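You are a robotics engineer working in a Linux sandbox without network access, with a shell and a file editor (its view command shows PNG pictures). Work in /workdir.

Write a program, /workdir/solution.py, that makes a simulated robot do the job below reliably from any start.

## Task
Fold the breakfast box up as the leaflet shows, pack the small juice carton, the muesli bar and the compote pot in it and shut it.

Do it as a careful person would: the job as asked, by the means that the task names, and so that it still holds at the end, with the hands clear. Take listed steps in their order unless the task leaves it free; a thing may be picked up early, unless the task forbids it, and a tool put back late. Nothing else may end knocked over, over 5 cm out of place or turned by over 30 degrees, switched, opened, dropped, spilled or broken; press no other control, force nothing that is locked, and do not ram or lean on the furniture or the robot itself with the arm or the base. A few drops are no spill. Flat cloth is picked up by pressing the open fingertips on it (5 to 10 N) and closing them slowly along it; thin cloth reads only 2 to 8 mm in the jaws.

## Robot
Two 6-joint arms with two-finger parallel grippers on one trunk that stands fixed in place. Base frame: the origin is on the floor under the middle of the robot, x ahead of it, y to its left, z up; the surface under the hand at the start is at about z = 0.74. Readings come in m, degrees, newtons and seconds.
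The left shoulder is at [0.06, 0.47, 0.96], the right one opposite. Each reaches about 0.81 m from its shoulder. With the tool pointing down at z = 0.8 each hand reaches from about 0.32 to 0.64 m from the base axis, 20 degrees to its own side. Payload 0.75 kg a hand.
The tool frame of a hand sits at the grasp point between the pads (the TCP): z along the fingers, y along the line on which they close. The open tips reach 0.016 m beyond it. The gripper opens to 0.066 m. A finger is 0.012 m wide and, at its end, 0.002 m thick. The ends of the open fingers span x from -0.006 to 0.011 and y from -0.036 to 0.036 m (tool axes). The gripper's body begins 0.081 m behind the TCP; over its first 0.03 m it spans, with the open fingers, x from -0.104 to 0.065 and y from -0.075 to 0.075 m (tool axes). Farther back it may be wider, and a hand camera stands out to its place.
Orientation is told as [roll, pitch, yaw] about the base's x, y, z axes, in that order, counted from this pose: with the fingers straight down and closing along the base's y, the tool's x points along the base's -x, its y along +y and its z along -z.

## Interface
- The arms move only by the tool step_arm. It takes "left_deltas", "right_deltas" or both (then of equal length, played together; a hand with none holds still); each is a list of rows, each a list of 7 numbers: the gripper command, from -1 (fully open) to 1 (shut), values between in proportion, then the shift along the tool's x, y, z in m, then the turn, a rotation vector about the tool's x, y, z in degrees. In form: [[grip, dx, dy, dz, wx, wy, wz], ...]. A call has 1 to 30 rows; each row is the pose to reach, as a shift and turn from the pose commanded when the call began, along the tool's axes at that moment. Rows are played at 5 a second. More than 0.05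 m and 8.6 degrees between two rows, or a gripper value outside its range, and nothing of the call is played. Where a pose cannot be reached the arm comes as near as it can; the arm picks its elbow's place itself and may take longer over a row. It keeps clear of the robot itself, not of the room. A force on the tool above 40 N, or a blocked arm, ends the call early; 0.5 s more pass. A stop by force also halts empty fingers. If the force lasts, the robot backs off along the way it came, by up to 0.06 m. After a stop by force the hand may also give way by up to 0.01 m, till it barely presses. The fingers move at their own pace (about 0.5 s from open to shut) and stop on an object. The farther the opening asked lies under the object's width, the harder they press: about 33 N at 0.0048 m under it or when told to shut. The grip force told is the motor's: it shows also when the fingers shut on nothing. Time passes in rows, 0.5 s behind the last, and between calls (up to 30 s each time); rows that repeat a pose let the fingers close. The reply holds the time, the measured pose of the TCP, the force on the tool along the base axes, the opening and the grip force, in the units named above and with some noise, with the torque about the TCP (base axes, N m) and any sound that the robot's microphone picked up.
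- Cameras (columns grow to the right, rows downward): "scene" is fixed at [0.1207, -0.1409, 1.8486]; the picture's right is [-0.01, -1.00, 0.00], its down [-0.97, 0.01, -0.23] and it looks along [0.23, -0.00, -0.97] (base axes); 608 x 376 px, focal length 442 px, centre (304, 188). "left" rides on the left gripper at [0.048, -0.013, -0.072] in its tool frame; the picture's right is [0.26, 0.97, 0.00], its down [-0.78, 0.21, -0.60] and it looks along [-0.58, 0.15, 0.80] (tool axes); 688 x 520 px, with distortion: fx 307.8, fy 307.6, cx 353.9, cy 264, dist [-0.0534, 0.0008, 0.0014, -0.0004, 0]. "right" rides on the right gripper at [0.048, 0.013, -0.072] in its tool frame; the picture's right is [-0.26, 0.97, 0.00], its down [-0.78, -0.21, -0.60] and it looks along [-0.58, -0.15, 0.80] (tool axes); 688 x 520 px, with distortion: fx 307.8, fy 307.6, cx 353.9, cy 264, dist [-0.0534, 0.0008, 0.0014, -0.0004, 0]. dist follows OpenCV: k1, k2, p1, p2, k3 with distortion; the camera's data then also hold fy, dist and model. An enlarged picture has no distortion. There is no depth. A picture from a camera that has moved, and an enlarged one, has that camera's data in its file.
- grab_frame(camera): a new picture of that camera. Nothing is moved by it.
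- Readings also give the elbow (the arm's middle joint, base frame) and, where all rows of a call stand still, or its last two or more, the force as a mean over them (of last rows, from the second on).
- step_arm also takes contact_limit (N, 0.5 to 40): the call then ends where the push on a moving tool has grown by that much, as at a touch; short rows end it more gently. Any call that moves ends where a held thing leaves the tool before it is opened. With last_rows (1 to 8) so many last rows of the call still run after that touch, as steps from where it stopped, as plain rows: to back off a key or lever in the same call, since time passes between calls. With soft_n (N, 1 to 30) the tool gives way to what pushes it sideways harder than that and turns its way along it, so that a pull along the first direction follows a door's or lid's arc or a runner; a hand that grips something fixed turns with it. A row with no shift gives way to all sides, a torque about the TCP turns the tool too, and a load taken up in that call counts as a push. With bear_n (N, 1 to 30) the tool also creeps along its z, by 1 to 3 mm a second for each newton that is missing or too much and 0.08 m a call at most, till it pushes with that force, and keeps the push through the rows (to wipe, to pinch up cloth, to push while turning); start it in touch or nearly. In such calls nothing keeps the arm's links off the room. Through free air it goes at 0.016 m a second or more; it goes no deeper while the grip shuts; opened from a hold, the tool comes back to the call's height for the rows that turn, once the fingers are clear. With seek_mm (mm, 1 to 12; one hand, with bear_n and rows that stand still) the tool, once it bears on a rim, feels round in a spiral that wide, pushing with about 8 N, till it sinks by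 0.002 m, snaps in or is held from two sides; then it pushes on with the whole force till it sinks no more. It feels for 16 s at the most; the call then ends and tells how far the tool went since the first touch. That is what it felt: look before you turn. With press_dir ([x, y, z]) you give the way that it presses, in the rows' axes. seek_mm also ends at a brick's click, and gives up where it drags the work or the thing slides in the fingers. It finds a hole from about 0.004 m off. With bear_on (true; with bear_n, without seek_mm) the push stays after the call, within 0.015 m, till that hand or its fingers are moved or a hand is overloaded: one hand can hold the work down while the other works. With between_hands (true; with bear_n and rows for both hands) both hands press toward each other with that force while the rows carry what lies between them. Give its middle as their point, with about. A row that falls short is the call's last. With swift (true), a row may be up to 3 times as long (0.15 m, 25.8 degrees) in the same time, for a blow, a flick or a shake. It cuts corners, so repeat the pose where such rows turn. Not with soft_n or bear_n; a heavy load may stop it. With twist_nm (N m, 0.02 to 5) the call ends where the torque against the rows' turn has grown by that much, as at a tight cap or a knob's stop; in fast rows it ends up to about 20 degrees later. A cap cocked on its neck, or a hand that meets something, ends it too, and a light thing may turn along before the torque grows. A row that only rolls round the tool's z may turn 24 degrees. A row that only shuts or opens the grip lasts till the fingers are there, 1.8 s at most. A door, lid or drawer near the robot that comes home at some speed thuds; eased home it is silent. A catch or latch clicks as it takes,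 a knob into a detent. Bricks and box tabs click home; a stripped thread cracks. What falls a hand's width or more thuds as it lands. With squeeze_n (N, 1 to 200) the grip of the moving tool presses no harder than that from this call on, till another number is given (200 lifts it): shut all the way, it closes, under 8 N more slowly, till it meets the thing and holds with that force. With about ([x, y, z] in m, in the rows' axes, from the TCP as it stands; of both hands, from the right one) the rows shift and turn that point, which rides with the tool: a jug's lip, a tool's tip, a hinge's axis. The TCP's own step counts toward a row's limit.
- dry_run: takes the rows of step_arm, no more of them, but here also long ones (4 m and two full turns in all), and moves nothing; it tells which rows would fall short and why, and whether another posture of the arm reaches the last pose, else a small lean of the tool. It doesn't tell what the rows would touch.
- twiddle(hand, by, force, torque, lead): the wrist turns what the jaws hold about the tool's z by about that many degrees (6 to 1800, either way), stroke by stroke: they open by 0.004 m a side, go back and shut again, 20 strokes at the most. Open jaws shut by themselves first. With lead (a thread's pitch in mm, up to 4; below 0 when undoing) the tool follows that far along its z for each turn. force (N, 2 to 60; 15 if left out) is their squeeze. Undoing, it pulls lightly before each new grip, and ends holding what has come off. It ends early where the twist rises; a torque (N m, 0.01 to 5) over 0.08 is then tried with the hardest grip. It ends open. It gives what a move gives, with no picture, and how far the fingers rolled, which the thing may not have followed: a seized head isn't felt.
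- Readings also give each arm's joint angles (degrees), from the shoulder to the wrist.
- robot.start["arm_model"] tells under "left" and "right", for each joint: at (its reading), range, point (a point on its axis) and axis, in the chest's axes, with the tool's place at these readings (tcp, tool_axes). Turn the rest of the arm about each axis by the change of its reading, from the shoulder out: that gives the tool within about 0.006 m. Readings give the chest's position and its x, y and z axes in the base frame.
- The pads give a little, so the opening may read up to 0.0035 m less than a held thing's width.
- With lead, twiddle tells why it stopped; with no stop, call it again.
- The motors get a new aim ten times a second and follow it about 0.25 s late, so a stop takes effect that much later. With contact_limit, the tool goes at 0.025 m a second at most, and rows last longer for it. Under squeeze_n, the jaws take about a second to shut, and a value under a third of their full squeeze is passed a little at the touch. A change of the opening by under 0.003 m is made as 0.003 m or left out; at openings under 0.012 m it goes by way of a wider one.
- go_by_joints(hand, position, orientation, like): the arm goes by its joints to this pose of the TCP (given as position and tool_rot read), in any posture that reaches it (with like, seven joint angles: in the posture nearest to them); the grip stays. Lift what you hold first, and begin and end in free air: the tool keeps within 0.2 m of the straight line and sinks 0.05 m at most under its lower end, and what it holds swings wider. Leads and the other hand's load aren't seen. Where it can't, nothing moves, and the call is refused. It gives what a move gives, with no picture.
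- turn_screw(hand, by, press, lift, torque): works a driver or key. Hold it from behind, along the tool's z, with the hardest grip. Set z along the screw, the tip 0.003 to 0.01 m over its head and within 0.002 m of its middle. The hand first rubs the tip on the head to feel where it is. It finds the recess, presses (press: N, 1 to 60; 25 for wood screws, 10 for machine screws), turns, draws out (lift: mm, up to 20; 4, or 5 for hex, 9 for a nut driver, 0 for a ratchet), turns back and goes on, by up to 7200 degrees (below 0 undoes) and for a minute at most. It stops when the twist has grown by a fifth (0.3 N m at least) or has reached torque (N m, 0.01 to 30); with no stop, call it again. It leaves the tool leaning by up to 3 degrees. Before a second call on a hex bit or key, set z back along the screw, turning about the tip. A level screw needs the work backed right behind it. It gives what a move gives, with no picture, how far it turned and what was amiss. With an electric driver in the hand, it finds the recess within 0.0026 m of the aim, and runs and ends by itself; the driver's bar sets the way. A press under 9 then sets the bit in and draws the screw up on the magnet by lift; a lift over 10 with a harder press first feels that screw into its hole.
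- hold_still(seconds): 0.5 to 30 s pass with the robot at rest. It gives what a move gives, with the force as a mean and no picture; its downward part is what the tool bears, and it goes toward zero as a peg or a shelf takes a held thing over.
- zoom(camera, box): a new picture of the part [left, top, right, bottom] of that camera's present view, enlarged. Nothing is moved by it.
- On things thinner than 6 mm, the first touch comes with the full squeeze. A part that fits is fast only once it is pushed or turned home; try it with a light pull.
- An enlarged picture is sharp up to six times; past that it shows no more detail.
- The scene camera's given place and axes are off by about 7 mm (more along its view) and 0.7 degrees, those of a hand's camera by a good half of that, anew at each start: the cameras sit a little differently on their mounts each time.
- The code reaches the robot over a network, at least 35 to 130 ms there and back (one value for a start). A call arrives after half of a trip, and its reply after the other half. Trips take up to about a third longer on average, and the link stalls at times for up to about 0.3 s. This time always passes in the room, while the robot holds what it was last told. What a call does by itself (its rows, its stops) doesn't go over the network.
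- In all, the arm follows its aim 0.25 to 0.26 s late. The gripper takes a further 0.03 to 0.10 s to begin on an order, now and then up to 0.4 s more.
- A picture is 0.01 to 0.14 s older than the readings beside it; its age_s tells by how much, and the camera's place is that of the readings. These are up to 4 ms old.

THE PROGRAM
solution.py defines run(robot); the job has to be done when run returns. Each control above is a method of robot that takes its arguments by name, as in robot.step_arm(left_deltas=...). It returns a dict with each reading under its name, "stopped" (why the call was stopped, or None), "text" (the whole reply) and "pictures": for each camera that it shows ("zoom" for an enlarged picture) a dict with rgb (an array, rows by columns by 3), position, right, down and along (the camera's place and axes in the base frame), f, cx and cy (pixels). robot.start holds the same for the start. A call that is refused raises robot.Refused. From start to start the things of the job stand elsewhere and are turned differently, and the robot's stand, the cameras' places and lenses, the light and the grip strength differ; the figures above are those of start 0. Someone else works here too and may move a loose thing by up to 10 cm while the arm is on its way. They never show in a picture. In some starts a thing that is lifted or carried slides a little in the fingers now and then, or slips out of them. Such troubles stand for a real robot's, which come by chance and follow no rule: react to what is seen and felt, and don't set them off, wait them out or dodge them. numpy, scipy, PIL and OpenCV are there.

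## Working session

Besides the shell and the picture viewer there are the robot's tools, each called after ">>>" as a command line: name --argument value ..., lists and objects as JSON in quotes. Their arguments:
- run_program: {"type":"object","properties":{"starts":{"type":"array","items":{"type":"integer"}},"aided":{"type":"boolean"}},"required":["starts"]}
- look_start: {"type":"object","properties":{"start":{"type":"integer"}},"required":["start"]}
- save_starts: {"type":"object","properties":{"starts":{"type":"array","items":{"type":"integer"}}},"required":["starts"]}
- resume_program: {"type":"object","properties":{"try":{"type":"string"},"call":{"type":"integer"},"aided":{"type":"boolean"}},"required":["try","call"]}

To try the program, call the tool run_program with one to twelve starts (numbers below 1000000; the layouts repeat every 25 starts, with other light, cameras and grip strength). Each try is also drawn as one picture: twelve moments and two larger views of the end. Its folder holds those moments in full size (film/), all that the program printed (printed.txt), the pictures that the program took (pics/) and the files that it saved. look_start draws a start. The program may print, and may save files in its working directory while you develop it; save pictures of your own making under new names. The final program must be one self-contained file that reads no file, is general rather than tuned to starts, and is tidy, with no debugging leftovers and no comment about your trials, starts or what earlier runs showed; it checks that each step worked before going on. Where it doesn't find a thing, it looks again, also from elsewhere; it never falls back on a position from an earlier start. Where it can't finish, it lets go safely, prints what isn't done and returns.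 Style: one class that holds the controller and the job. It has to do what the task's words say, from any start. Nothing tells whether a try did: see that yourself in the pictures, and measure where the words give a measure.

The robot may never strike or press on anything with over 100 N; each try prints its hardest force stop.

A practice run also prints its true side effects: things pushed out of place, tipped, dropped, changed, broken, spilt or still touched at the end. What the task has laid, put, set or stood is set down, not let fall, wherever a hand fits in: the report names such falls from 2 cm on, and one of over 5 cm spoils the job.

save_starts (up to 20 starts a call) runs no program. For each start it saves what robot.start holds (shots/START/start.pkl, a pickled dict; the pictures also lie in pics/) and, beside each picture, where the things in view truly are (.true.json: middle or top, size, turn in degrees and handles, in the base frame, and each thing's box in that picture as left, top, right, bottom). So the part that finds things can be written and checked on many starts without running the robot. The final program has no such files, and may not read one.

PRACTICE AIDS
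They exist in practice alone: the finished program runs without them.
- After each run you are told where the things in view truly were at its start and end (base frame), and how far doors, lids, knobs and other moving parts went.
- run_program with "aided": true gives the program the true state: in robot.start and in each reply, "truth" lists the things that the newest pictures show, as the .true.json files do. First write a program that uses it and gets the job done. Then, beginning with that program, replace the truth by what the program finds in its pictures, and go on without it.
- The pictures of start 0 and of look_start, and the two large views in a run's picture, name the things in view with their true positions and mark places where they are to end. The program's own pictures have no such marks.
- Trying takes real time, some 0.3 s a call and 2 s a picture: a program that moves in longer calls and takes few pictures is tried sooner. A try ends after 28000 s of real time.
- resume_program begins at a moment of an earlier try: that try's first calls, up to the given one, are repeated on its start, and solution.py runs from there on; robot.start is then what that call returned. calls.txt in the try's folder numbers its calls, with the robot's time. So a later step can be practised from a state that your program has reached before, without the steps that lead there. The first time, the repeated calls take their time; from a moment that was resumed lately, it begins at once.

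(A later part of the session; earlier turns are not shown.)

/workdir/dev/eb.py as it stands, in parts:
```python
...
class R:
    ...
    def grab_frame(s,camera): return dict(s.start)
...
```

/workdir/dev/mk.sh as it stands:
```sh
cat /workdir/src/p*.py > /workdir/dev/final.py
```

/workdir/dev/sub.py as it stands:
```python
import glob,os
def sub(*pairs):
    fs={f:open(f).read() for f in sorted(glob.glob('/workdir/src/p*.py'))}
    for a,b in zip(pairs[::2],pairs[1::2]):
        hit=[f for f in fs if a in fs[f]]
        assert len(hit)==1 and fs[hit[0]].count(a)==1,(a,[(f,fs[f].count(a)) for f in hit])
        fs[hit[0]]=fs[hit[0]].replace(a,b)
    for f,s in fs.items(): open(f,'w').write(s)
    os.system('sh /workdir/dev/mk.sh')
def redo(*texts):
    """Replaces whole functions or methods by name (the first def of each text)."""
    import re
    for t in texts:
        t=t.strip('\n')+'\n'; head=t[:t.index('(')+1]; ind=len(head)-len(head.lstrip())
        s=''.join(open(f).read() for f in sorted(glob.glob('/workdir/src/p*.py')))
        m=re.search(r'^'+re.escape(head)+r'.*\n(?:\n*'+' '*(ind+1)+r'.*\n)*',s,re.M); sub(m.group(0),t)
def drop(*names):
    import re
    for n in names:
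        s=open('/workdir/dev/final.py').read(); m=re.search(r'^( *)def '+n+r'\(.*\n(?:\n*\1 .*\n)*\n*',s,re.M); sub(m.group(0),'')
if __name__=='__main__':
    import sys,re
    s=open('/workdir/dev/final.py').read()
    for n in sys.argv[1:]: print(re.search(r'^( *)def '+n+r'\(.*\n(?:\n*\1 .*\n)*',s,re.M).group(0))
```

```bash
cd /workdir && python dev/sub.py article_patterns tint work withdraw look observe play drive route at spot tool vector pose | head -330
```

```text
def article_patterns(name, yaw, foot, cell):
    """In the plane of an article's top: where its colour is due (above 0) and where not; the same for brightness."""
    length, width, _ = GOODS[name]
    half = int((np.hypot(length, width) / 2 + 14 + np.abs(foot).max()) / cell)
    x, y = np.meshgrid(*[np.arange(-half, half + 1) * cell] * 2)

    def outside(share):
        dx, dy = x - share * foot[0], y - share * foot[1]
        u, v = dx * cos(yaw) + dy * sin(yaw), dy * cos(yaw) - dx * sin(yaw)
        edge = np.hypot(u, v) - 28 if name == "pot" else np.maximum(np.abs(u) - length / 2, np.abs(v) - width / 2)
        return u, v, edge

    def spread(area):
        return (area / area.sum()).astype(np.float32)

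    u, v, edge = outside(0)
    top = np.clip(0.5 - edge / cell, 0, 1)
    body = edge if name == "pot" else np.min([outside(share)[2] for share in np.linspace(0, 1, 5)], 0)
    around = spread(np.clip(body / cell + 0.5, 0, 1) * (body < 14))
    colour = spread(top) - 1.5 * around
    if name == "juice":
        white = top * (u > -19.5) * ((v < 1) | (v > 19))
        colour = spread(top * (u < -19.5) + 0.4 * (1 - top) * (body < 0)) - 0.7 * spread(white) - around
    return colour, spread(top * (edge > -14)) - spread((1 - top) * (edge < 14)), spread(top)

def tint(view, name):
    """How much each pixel has the colour of this article: green, orange or red."""
    usable = view.rgb[view.free > 0]
    pale = usable[(np.ptp(usable, axis=1) < 0.42 * usable.max(1)) & (usable.sum(1) >= np.median(usable.sum(1)))]
    white = np.median(pale, 0) + 1 if len(pale) else np.ones(3)
    red, green, blue = np.moveaxis(cv2.GaussianBlur(view.rgb, (0, 0), 0.6) * (white.mean() / white), -1, 0)
    if name == "bar":
        return np.clip((green - np.maximum(red, blue)) / (green + 12) / 0.08 - 0.5, 0, 1).astype(np.float32)
    hue = (green - blue) / np.maximum(red - blue, 1)
    hue = np.where(view.rgb[..., 0] > 225, np.minimum(hue, 0.6), hue)  # orange that is lit too brightly looks yellow
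    if name == "pot":
        fits = np.interp(hue, [0.1, 0.22], [1, 0]) * np.interp((red - green) / (red + 12), [0.18, 0.3], [0, 1])
    else:
        fits = (np.interp(hue, [0.1, 0.22, 0.62, 0.76], [0, 1, 1, 0])
                * np.interp((red - blue) / (red + 12), [0.3, 0.45], [0, 1]))
    return fits.astype(np.float32)

    def work(self):
        steps = list(self.steps())
        while steps and self.attempt(*steps[0][1:]):
            steps.pop(0)
        try:
            if steps:
                self.withdraw()
            self.rest(*HANDS)
        except (RuntimeError, self.robot.Refused) as trouble:
            print(f"Trouble: {trouble}")
        print("Not done: " + ", ".join(step[0] for step in steps) if steps else "The box is folded, packed and shut.")

    def withdraw(self):
        """After trouble: sets down what is carried, lets go, and draws both hands back as far as they can."""
        for hand in sorted(HANDS, key=lambda hand: self.holds[hand] is not None):
            for _ in range(3):
                with suppress(RuntimeError, self.robot.Refused):
                    if self.holds[hand] in GOODS and self.carries(hand):
                        self.shift(hand, 1000 * max(TABLE + 0.1 - self.pose(hand)[0][2], 0) * UP, step=15)
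                        self.park(hand)
                    elif self.pose(hand)[0][2] < 0.95:
                        self.let_go(hand, min(self.width(hand) + 16, OPEN), 70)
                        self.shift(hand, 25 * UP)
                    self.holds[hand] = None
                    self.anchor(hand)
                    break

    def look(self, camera, points=None):
        """A new picture with the robot blanked out; given points, enlarged to them."""
        if points is None:
            view = self.view_of(camera, self.call("grab_frame", camera=camera)["pictures"][camera])
        else:
            frame = frame_around(self.view_of(camera, self.scene), points)
            view = self.view_of(camera, self.call("zoom", camera=camera, box=frame)["pictures"]["zoom"])
        hide(view, [PLATE], 2)
        for hand in HANDS:
            tip, axes = self.pose(hand)
            pieces = hand_pieces(self.width(hand)) @ axes.T + tip
            if hand == camera:
                hide(view, pieces[:FINGER_PIECES], 10)
            else:
                hide(view, [*pieces, *arm_pieces(hand, self.joints(hand) + self.errors[hand][:6])], 2)
        return view

    def observe(self, creases=(), shift=12):
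        """Measures the box anew. Creases maps those that have been worked on to the range that each may lie in."""
        creases = dict(creases)
        for name, limits in creases.items():
            self.box[STATE.index(name)] = np.mean(limits)
        for effort, enough in enumerate((0.33, 0.39, 0.30, 0.285)):
            free = [hand for hand in HANDS if not self.holds[hand]]
            if effort > 1 and free:
                self.stand_by(*free, high=effort > 2)
            if effort != 1:
                framed = box_points(self.box) if effort < 3 else None
                views = [self.look("scene", framed)] if self.scene_measured else []
                views += map(self.look, HANDS)
            fit = track_box(views, self.box, creases, 120 if effort else shift)
            if fit.share > enough and max(fit.unsure[[0, 1, 2, *map(STATE.index, creases)]]) < 4 + effort:
                self.box = fit.state
                return
        raise RuntimeError("the box does not look as it should")

    def play(self, routes, pushes=None, pressing=False, **options):
        """Plays the rows of one hand or both. A stop raises an error."""
        length = max(map(len, routes.values()))
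        plans = {hand: self.orders(hand, rows + rows[-1:] * (length - len(rows)), (pushes or {}).get(hand, 0 * UP),
                                   pressing) for hand, rows in routes.items()}
        steps = {hand: [(a, b[0] - a[0], turn_of(a[1].T @ b[1]), b[2]) for a, b in zip(plan[0], plan[0][1:])]
                 for hand, plan in plans.items()}
        parts = np.max([[int(max(np.linalg.norm(shift) / 0.048, np.linalg.norm(swing) / 8.4)) + 1
                         for _, shift, swing, _ in own] for own in steps.values()], axis=0)
        orders = {hand: [(a[0] + shift * k / count, a[1] @ turn(swing * k / count), gap)
                         for (a, shift, swing, gap), count in zip(own, parts) for k in range(1, count + 1)]
                  for hand, own in steps.items()}
        for first in range(0, parts.sum(), 30):
            deltas = {}
            for hand, own in orders.items():
                tcp, axes = self.command[hand]
                deltas[f"{hand}_deltas"] = [
                    np.r_[1 - 2 * gap / OPEN, (place - tcp) @ axes, turn_of(axes.T @ to)].tolist()
                    for place, to, gap in own[first:first + 30]]
            text = self.drive("step_arm", **deltas, **options)
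            for hand, own in orders.items():
                *self.command[hand], self.gap[hand] = own[first:first + 30][-1]
                if f"{hand} hand out of reach" in text:
                    self.command[hand] = arm(hand, self.joints(hand) - sag(hand, self.joints(hand)))[:2]
                    self.anchor(hand)
        for hand, plan in plans.items():
            _, self.goal[hand], self.trend[hand] = plan

    def drive(self, name, **arguments):
        reply = self.call(name, **arguments)
        if reply["stopped"]:
            self.take_over()
            raise RuntimeError(reply["stopped"])
        return reply["text"]

    def route(self, hand, *waypoints, step=30):
        """Rows about step mm apart on straight lines through the waypoints."""
        rows, start = [], (*self.aim(hand), self.gap[hand])
        for waypoint in waypoints:
            end = [old if new is None else new for old, new in zip(start, waypoint)]
            shift, swing = end[0] - start[0], turn_of(start[1].T @ end[1])
            count = int(max(np.linalg.norm(shift) * 1000 / step, np.linalg.norm(swing) / min(step / 2, 7))) + 1
            rows += [(start[0] + shift * k / count, start[1] @ turn(swing * k / count), end[2])
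                     for k in range(1, count + 1)]
            start = end
        return rows

    def at(self, hand, x, y, z, axes=None, gap=None):
        return self.spot(hand, x, y, z), axes, gap

    def spot(self, hand, x, y, z):
        return (np.r_[self.box[:2], 1000 * TABLE] + self.vector(hand, x, y, z)) / 1000

    def tool(self, hand, azimuth, pitch, roll=0, lean=0):
        """Axes of a tool that comes from its side (azimuth above 0: from the front), camera up, leant toward -Y."""
        side = SIDE[hand]
        return (about(2, self.box[2]) @ about(0, lean) @ about(2, 90 - side * (90 + azimuth)) @ about(1, -90 - pitch)
                @ about(2, side * roll))

    def vector(self, hand, x, y, z):
        return about(2, self.box[2]) @ [SIDE[hand] * x, y, z]

    def pose(self, hand):
        return tip_pose(hand, self.joints(hand) + self.errors[hand][:6])
```

```bash
cd /workdir && cat dev/wrap.py | head -150; cat > solution.py <<'EOF'
import numpy as np
def run(robot):
    def show(r):
        for t in r.get('truth',[]):
            if any(k in str(t) for k in ('compote','juice')): print('   ',{k:v for k,v in t.items() if k!='box'})
    print({k:v for k,v in robot.start.items() if k.startswith('right')})
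    show(robot.start)
    r=robot.step_arm(right_deltas=[[1,0.006,0,0.007,0,0,0],[1,0.012,0,0.015,0,0,0]])
    for k in range(6):
        r=robot.step_arm(right_deltas=[[1,0,0,0.0092,0,0,0]])
        r=robot.grab_frame(camera='right')
        print(k,r.get('right_position'),r.get('right_width'),r.get('right_wrist_force')); show(r)
EOF
```

```text
"""Dev wrapper: logs, truth checks, saved views, checkpoints."""
import pickle, glob, time, os, traceback, inspect
import final
from final import *
np.set_printoptions(suppress=True, linewidth=200, legacy='1.25')
N={'bar':'muesli bar','juice':'small juice carton','pot':'compote pot'}
def crease(n): return n[14:].replace('lid wing','wing').replace('wall top','ridge').replace(' wall','').replace(' flap','')
def short(n): return n.replace('left ','L').replace('right ','R').replace('front ear','fe').replace('back ear','be')
def ints(v): return '('+','.join(str(int(round(x))) for x in v)+')'
def text(st): return ints(st[:3])+' '+' '.join(f'{short(n)}{v:.0f}' for n,v in zip(STATE[3:],st[3:]) if abs(v)>2.5)
def packed(v): return dict({k:x for k,x in v.__dict__.items() if k not in('rgb','gray','maps','free')},rgb=cv2.imencode('.png',v.rgb.astype(np.uint8))[1],free=np.packbits(v.free))
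def unpacked(d):
    rgb=cv2.imdecode(d['rgb'],1); v=make_view(dict(rgb=rgb,right=[1,0,0],down=[0,1,0],along=[0,0,1],position=[0,0,0],f=1,cx=0,cy=0))
    v.__dict__.update({k:x for k,x in d.items() if k not in('rgb','free')}); v.free=np.unpackbits(d['free'])[:v.gray.size].reshape(v.gray.shape); return v
class Halt(Exception): pass
final.print=lambda t: None if t.startswith('Trouble') else print(t[:60])
class Dev(BreakfastPacker):
    lean_on_truth=False; max_tries=3
    def __init__(s,robot,ck=None):
        s.out=open('log.txt','w'); s.calls=0; s.true={}; s.nobs=0; s.moved=0; s.servo=[]; s.film=[]; s.first=0; s.aided='truth' in robot.start
        if ck: s.__dict__.update(pickle.load(open(glob.glob(f'/workdir/runs/{ck}.ck')[0],'rb'))); s.robot=robot; s.aided='truth' in robot.start
        else: super().__init__(robot)
        if not hasattr(final,'plain'): final.plain=(final.track_box,final.find_article,final.find_table_ends)
        final.track_box=s.track; final.find_article=s.article; final.find_table_ends=s.tends
    def log(s,*a): print(*a,file=s.out,flush=True)
    def call(s,name,**kw):
        s.calls+=1; r=super().call(name,**kw)
        if name in('step_arm','go_by_joints'): s.moved=s.calls
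        for t in r.get('truth',[]): s.true[t['name']]=dict(t,when=s.calls)
        for l in r['text'].split('\n'):
            if l and 'times; it has' not in l and not l.startswith(('left_','right_','time','chest','left joints','right joints','taken','stops so far')): s.log('!',s.calls,l[:220])
        return r
    def truth(s):
        st=s.box.copy(); t=s.true.get('breakfast box')
        if not t: return st
        st[:3]=t['centre'][0]*1000,t['centre'][1]*1000,t['yaw']
        for n,p in s.true.items():
            if 'now' in p and n.startswith('breakfast box '): st[STATE.index(crease(n))]=p['now']
        return st
    def full_truth(s,vis):
        def stale(): return [n for n in NAMES[1:] if not any(crease(k)==n and t['when']>=s.moved for k,t in s.true.items() if 'now' in t)]
        tried=[]
        for _ in range(3):
            todo=sorted((n for n in stale() if n not in tried),key=lambda n:-abs(vis-s.truth())[STATE.index(n)])
            if not todo or abs(vis-s.truth())[STATE.index(todo[0])]<4: break
            tried.append(todo[0]); k=NAMES.index(todo[0]); P=placed(panel_frames(vis),EDGES.panel[EDGES.panel==k],EDGES.place[EDGES.panel==k])[0]
            s.call('zoom',camera='scene',box=frame_around(s.view_of('scene',s.scene),P))
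        T=s.truth(); old=stale()
        for n in old:
            T[STATE.index(n)]=vis[STATE.index(n)]
            for k,t in s.true.items():
                if 'now' in t and crease(k)==n: t['now']=T[STATE.index(n)]
        return T,old
    def track(s,views,state,*a,**kw):
        t=time.process_time(); r=final.plain[0](views,state,*a,**kw); t=time.process_time()-t; T,old=s.full_truth(r.state) if s.aided else (None,[]); s.nobs+=1
        pickle.dump(dict(views=[packed(v) for v in views],state=state,args=a,kw=kw,truth=T,stale=old,result=r,step=s.step,offset=getattr(s,'offset',None)),open(f'obs{s.nobs:03}.pk','wb'))
        u=max(r.unsure[[0,1,2,*map(STATE.index,a[0])]])
        if T is None: s.log('O',s.nobs,text(r.state),f'share {r.share:.2f} u{u:.1f}'); return r
        if not hasattr(s,'offset'): s.offset=np.r_[(r.state-T)[:3],np.zeros(len(T)-3)]; s.log('offset',s.offset[:3].round(1))
        e=r.state-T-s.offset; bad=[f'{short(n)}{v:+.0f}' for n,v,l in zip(STATE,e,[3.5,3.5,2.5]+[25 if 'ridge' in n or 'inner' in n else 6 for n in STATE[3:]]) if abs(v)>l]
        s.log('O',s.nobs,text(T+s.offset),f'share {r.share:.2f} u{u:.1f} err',ints(e[:3]),*(['BAD']+bad if bad else []),*['?'+short(n) for n in old if n in a[0]])
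        if s.lean_on_truth and bad: return SimpleNamespace(state=T+s.offset,unsure=r.unsure*0,share=1)
        return r
    def article(s,view,name,*a):
        r=final.plain[1](view,name,*a); T=s.true.get(N[name]); s.nobs+=1
        pickle.dump(dict(view=packed(view),name=name,args=a,truth=T,result=r),open(f'art{s.nobs:03}.pk','wb'))
        s.log('A',s.nobs,view.camera,name,f'{r.score:.2f}',ints(r.place*1000),T and ('err',ints((r.place-T['centre'][:2])*1000),round((r.yaw-T['yaw']+90)%180-90) if name!='pot' else '',T['foot_top_z'][0],T['tilt'])); return r
    def tends(s,views):
        r=final.plain[2](views); pickle.dump([packed(v) for v in views],open('table.pk','wb')); s.log('T',len(views),r and r['right'][[0,-1],1].round(3)); return r
    def fit_errors(s,sightings):
        super().fit_errors(sightings); s.log('c',len(sightings),sightings and (sightings[-1][0].camera,sightings[-1][1].hits,round(sightings[-1][1].share,2)),s.box[:3].round(1))
    def drive(s,name,**kw):
        try: return super().drive(name,**kw)
        except RuntimeError: s.note(HANDS,'STOP'); raise
    def note(s,hands,tag=''):
        B=about(2,s.box[2]); C=s.spot('right',0,0,0); T=s.truth(); ch=np.abs(T-getattr(s,'lastT',T*0))>1.5; s.lastT=np.where(ch,T,getattr(s,'lastT',T))
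        fr=inspect.currentframe()
        while fr.f_back and (not fr.f_code.co_filename.endswith('final.py') or fr.f_code.co_name in('play','drive','move','shift','press','move_fork','travel','grip')): fr=fr.f_back
        s.log('.',s.calls,f'{fr.f_code.co_name}:{fr.f_lineno-fr.f_code.co_firstlineno}'+tag,*[f"{h[0].upper()}{ints((s.pose(h)[0]-C)@B*1000)}e{ints((s.pose(h)[0]-s.aim(h)[0])@B*1000)}F{ints(np.array(s.reply[h+'_wrist_force'])@B)}w{s.width(h):.{int(s.width(h)<3)}f}/{s.reply[h+'_grasp_force']:.0f}" for h in hands],
              *([f'{short(n)}{v:.0f}' for n,v,c in zip(STATE,T,ch) if c] if s.aided else []))
        s.film.append((s.calls,T,{h:s.pose(h)+(s.width(h),) for h in HANDS},{n:s.true.get(N[n]) for n in N}))
    def play(s,routes,pushes=None,*a,**kw):
        super().play(routes,pushes,*a,**kw); s.note(routes)
        for h in routes: s.servo.append((h,inspect.currentframe().f_back.f_code.co_name,s.goal[h],s.trend[h],s.trim[h].copy(),s.joints(h)))
    def detour(s,hand,tip,axes,gap):
        rows=super().detour(hand,tip,axes,gap); ob=s.obstacles(hand); w=max(s.gap[hand],rows[-1][2]); c=[clearance(*r[:2],w,ob) for r in [s.aim(hand)]+rows]
        if min(c)<6: s.log('D',hand,inspect.currentframe().f_back.f_back.f_code.co_name,'clear',ints([c[0],min(c),c[-1]]))
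        return rows
    def grip(s,h,*a,**kw): super().grip(h,*a,**kw); s.note([h],'grip')
    def steps(s): return list(super().steps())[s.first:s.until]
    def attempt(s,step,*a):
        k=s.first; s.step=f'{step.__name__} {" ".join(map(str,a))}'
        d={k:v for k,v in s.__dict__.items() if k not in('robot','out','servo','film','lean_on_truth','max_tries')}; d['reply']={k:v for k,v in s.reply.items() if k!='pictures'}; pickle.dump(d,open(f'{k}.ck','wb'))
        def logged(*a):
            if s.tries>=s.max_tries: raise Halt()
            s.log(f'#{k}',s.step,'try',s.tries,'call',s.calls,'t',round(s.reply['time']))
            try: return step(*a)
            except Exception as e: s.log('X',type(e).__name__,str(e)[:100],[f'{f.name}:{f.lineno}' for f in traceback.extract_tb(e.__traceback__) if f.filename.endswith('final.py')][:3]); raise
        try: return super().attempt(logged,*a)
        finally: s.first+=1; pickle.dump((s.servo,s.film),open('film.pk','wb'))
def runner(until=99,resume=None,cls=Dev,**options):
    def run(robot):
        start=os.path.basename(os.getcwd()).split('start')[-1]; ck=resume.get(int(start.split('_')[0])) if isinstance(resume,dict) else resume
        t=time.time(); s=cls(robot,ck); s.until=until; patch=options.get('patch'); s.__dict__.update({k:v for k,v in options.items() if k!='patch'}); patch and patch(s)
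        try:
            if until<99:
                if all(s.attempt(*st[1:]) for st in s.steps()): s.attempt(lambda:True)
            else: s.work()
        except Halt: pass
        s.log('END',s.first,s.step,text(s.truth()),f"t {s.reply['time']:.0f} real {time.time()-t:.0f}")
    return run
```

>>> resume_program --try "083_start302" --call 514 --aided true

```text
start 302: the program ran to its end; ended at 841 s after 13 calls; force stops 0; side effects: tk compote is still touched; picture: runs/084_start302/film.png
truly, at the start (base frame, m): breakfast box middle [0.319, 0.108, 0.741], turned -57.0 degrees; small juice carton middle [0.495, -0.398, 0.756], turned 71.0 degrees; breakfast box inside top [0.323, 0.11, 0.742], turned -57.0 degrees; muesli bar middle [0.489, 0.377, 0.75], turned -97.0 degrees; compote pot middle [0.537, -0.215, 0.757], turned 0.0 degrees; breakfast box right front ear middle [0.317, -0.047, 0.741], turned to -0.0 degrees (shut 90.0, open 0.0); breakfast box right inner wall middle [0.426, -0.057, 0.741], turned to -0.0 degrees (shut 90.0, open 0.0); breakfast box right wall top middle [0.41, -0.032, 0.741], turned to -0.0 degrees (shut 90.0, open 0.0); breakfast box right outer wall middle [0.393, -0.005, 0.741], turned to -0.0 degrees (shut 90.0, open 0.0); breakfast box back wall middle [0.393, 0.156, 0.741], turned to -0.0 degrees (shut 90.0, open 0.0); breakfast box left outer wall middle [0.246, 0.222, 0.741], turned to 0.0 degrees (shut 90.0, open 0.0); breakfast box left back ear middle [0.322, 0.263, 0.741], turned to 0.0 degrees (shut 90.0, open 0.0); breakfast box left wall top middle [0.229, 0.248, 0.741], turned to -0.0 degrees (shut 90.0, open 0.0); breakfast box front wall middle [0.246, 0.061, 0.741],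 turned to 0.0 degrees (shut 90.0, open 0.0); breakfast box left front ear middle [0.177, 0.17, 0.741], turned to -0.0 degrees (shut 90.0, open 0.0); breakfast box left inner wall middle [0.213, 0.274, 0.741], turned to 0.0 degrees (shut 90.0, open 0.0)
truly, at the end (base frame, m): breakfast box middle [0.361, -0.019, 0.741], turned -87.0 degrees; small juice carton middle [0.334, 0.012, 0.758], turned -87.0 degrees; breakfast box inside top [0.365, -0.019, 0.742], turned -87.0 degrees; muesli bar middle [0.397, 0.013, 0.751], turned 93.0 degrees; compote pot middle [0.376, -0.058, 0.781], turned -113.0 degrees; breakfast box right inner wall middle [0.365, -0.121, 0.77], turned to 89.9 degrees (shut 90.0, open 0.0); breakfast box right wall top middle [0.365, -0.123, 0.799], turned to 90.5 degrees (shut 90.0, open 0.0); breakfast box right back ear middle [0.398, -0.121, 0.769], turned to 89.5 degrees (shut 90.0, open 0.0); breakfast box right outer wall middle [0.365, -0.125, 0.77], turned to 89.6 degrees (shut 90.0, open 0.0); breakfast box back wall middle [0.419, -0.017, 0.77], turned to 89.6 degrees (shut 90.0, open 0.0); breakfast box right front ear middle [0.333, -0.124, 0.768], turned to 89.5 degrees (shut 90.0, open 0.0); breakfast box front wall middle [0.302, -0.022, 0.77], turned to 90.0 degrees (shut 90.0, open 0.0); breakfast box right lid wing middle [0.441, -0.109, 0.86], turned to 101.9 degrees (shut 90.0, open 0.0); breakfast box lid middle [0.453, -0.015, 0.846], turned to -35.1 degrees (shut 90.0, open 0.0); breakfast box left inner wall middle [0.356, 0.082, 0.771], turned to 91.2 degrees (shut 90.0, open 0.0); breakfast box left wall top middle [0.356, 0.084, 0.799], turned to 88.6 degrees (shut 90.0, open 0.0)
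truly, parts that move: breakfast box right front ear turns from 90 (shut) to 0 (open) degrees: -0 at the start, -28.5 to 154.3 on the way, 89.5 at the end; breakfast box right inner wall turns from 90 (shut) to 0 (open) degrees: -0 at the start, -0 to 101.3 on the way, 89.9 at the end; breakfast box right wall top turns from 90 (shut) to 0 (open) degrees: -0 at the start, -0 to 103.1 on the way, 90.5 at the end; breakfast box right outer wall turns from 90 (shut) to 0 (open) degrees: -0 at the start, -0 to 90.7 on the way, 89.6 at the end; breakfast box back wall turns from 90 (shut) to 0 (open) degrees: -0 at the start, -0 to 148.9 on the way, 89.6 at the end; breakfast box left outer wall turns from 90 (shut) to 0 (open) degrees: 0 at the start, -0.1 to 90.5 on the way, 89.6 at the end; breakfast box left back ear turns from 90 (shut) to 0 (open) degrees: 0 at the start, -18.9 to 160.6 on the way, 89.5 at the end; breakfast box left wall top turns from 90 (shut) to 0 (open) degrees: -0 at the start, -0.1 to 103.4 on the way, 88.6 at the end
.844], 'right_tool_rot': [4.1, -0.3, -85.0], 'right_wrist_force': [-6.6, -10.8, -0.7], 'right_torque': [0.26, -0.23, 0.01], 'right_width': 0.0511, 'right_grasp_force': 8.3, 'right_joint angles': [53.6, 35.3, 0.0, 79.8, -3.6, 62.5, 140.1], 'right_elbow': [0.1918, -0.2909, 1.1699]}
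    {'name': 'small juice carton', 'centre': [0.334, 0.007, 0.758], 'size': [0.105, 0.047, 0.033], 'yaw': -87.0, 'tilt': 0, 'foot_top_z': [0.742, 0.775]}
    {'name': 'compote pot', 'centre': [0.369, -0.076, 0.839], 'size': [0.058, 0.058, 0.035], 'yaw': -114.0, 'tilt': 1, 'foot_top_z': [0.821, 0.857]}
0 None None None
    {'name': 'small juice carton', 'centre': [0.334, 0.007, 0.758], 'size': [0.105, 0.047, 0.033], 'yaw': -87.0, 'tilt': 0, 'foot_top_z': [0.742, 0.775]}
    {'name': 'compote pot', 'centre': [0.37, -0.063, 0.818], 'size': [0.058, 0.058, 0.035], 'yaw': -115.0, 'tilt': 1, 'foot_top_z': [0.799, 0.836]}
1 None None None
    {'name': 'small juice carton', 'centre': [0.334, 0.007, 0.758], 'size': [0.105, 0.047, 0.033], 'yaw': -87.0, 'tilt': 0, 'foot_top_z': [0.742, 0.775]}
    {'name': 'compote pot', 'centre': [0.371, -0.062, 0.809], 'size': [0.058, 0.058, 0.035], 'yaw': -115.0, 'tilt': 1, 'foot_top_z': [0.791, 0.827]}
2 None None None
    {'name': 'small juice carton', 'centre': [0.334, 0.007, 0.758], 'size': [0.105, 0.047, 0.033], 'yaw': -87.0, 'tilt': 0, 'foot_top_z': [0.742, 0.775]}
    {'name': 'compote pot', 'centre': [0.372, -0.061, 0.801], 'size': [0.058, 0.058, 0.035], 'yaw': -115.0, 'tilt': 1, 'foot_top_z': [0.783, 0.82]}
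3 None None None
    {'name': 'small juice carton', 'centre': [0.334, 0.007, 0.758], 'size': [0.105, 0.047, 0.033], 'yaw': -87.0, 'tilt': 0, 'foot_top_z': [0.742, 0.775]}
    {'name': 'compote pot', 'centre': [0.373, -0.06, 0.792], 'size': [0.058, 0.058, 0.035], 'yaw': -115.0, 'tilt': 1, 'foot_top_z': [0.773, 0.81]}
4 None None None
    {'name': 'small juice carton', 'centre': [0.334, 0.007, 0.758], 'size': [0.105, 0.047, 0.033], 'yaw': -87.0, 'tilt': 0, 'foot_top_z': [0.741, 0.774]}
    {'name': 'compote pot', 'centre': [0.375, -0.06, 0.787], 'size': [0.058, 0.058, 0.035], 'yaw': -113.0, 'tilt': 15, 'foot_top_z': [0.76, 0.814]}
5 None None None
    {'name': 'small juice carton', 'centre': [0.334, 0.012, 0.758], 'size': [0.105, 0.047, 0.033], 'yaw': -87.0, 'tilt': 0, 'foot_top_z': [0.741, 0.775]}
    {'name': 'compote pot', 'centre': [0.376, -0.058, 0.781], 'size': [0.058, 0.058, 0.035], 'yaw': -113.0, 'tilt': 34, 'foot_top_z': [0.745, 0.818]}
```

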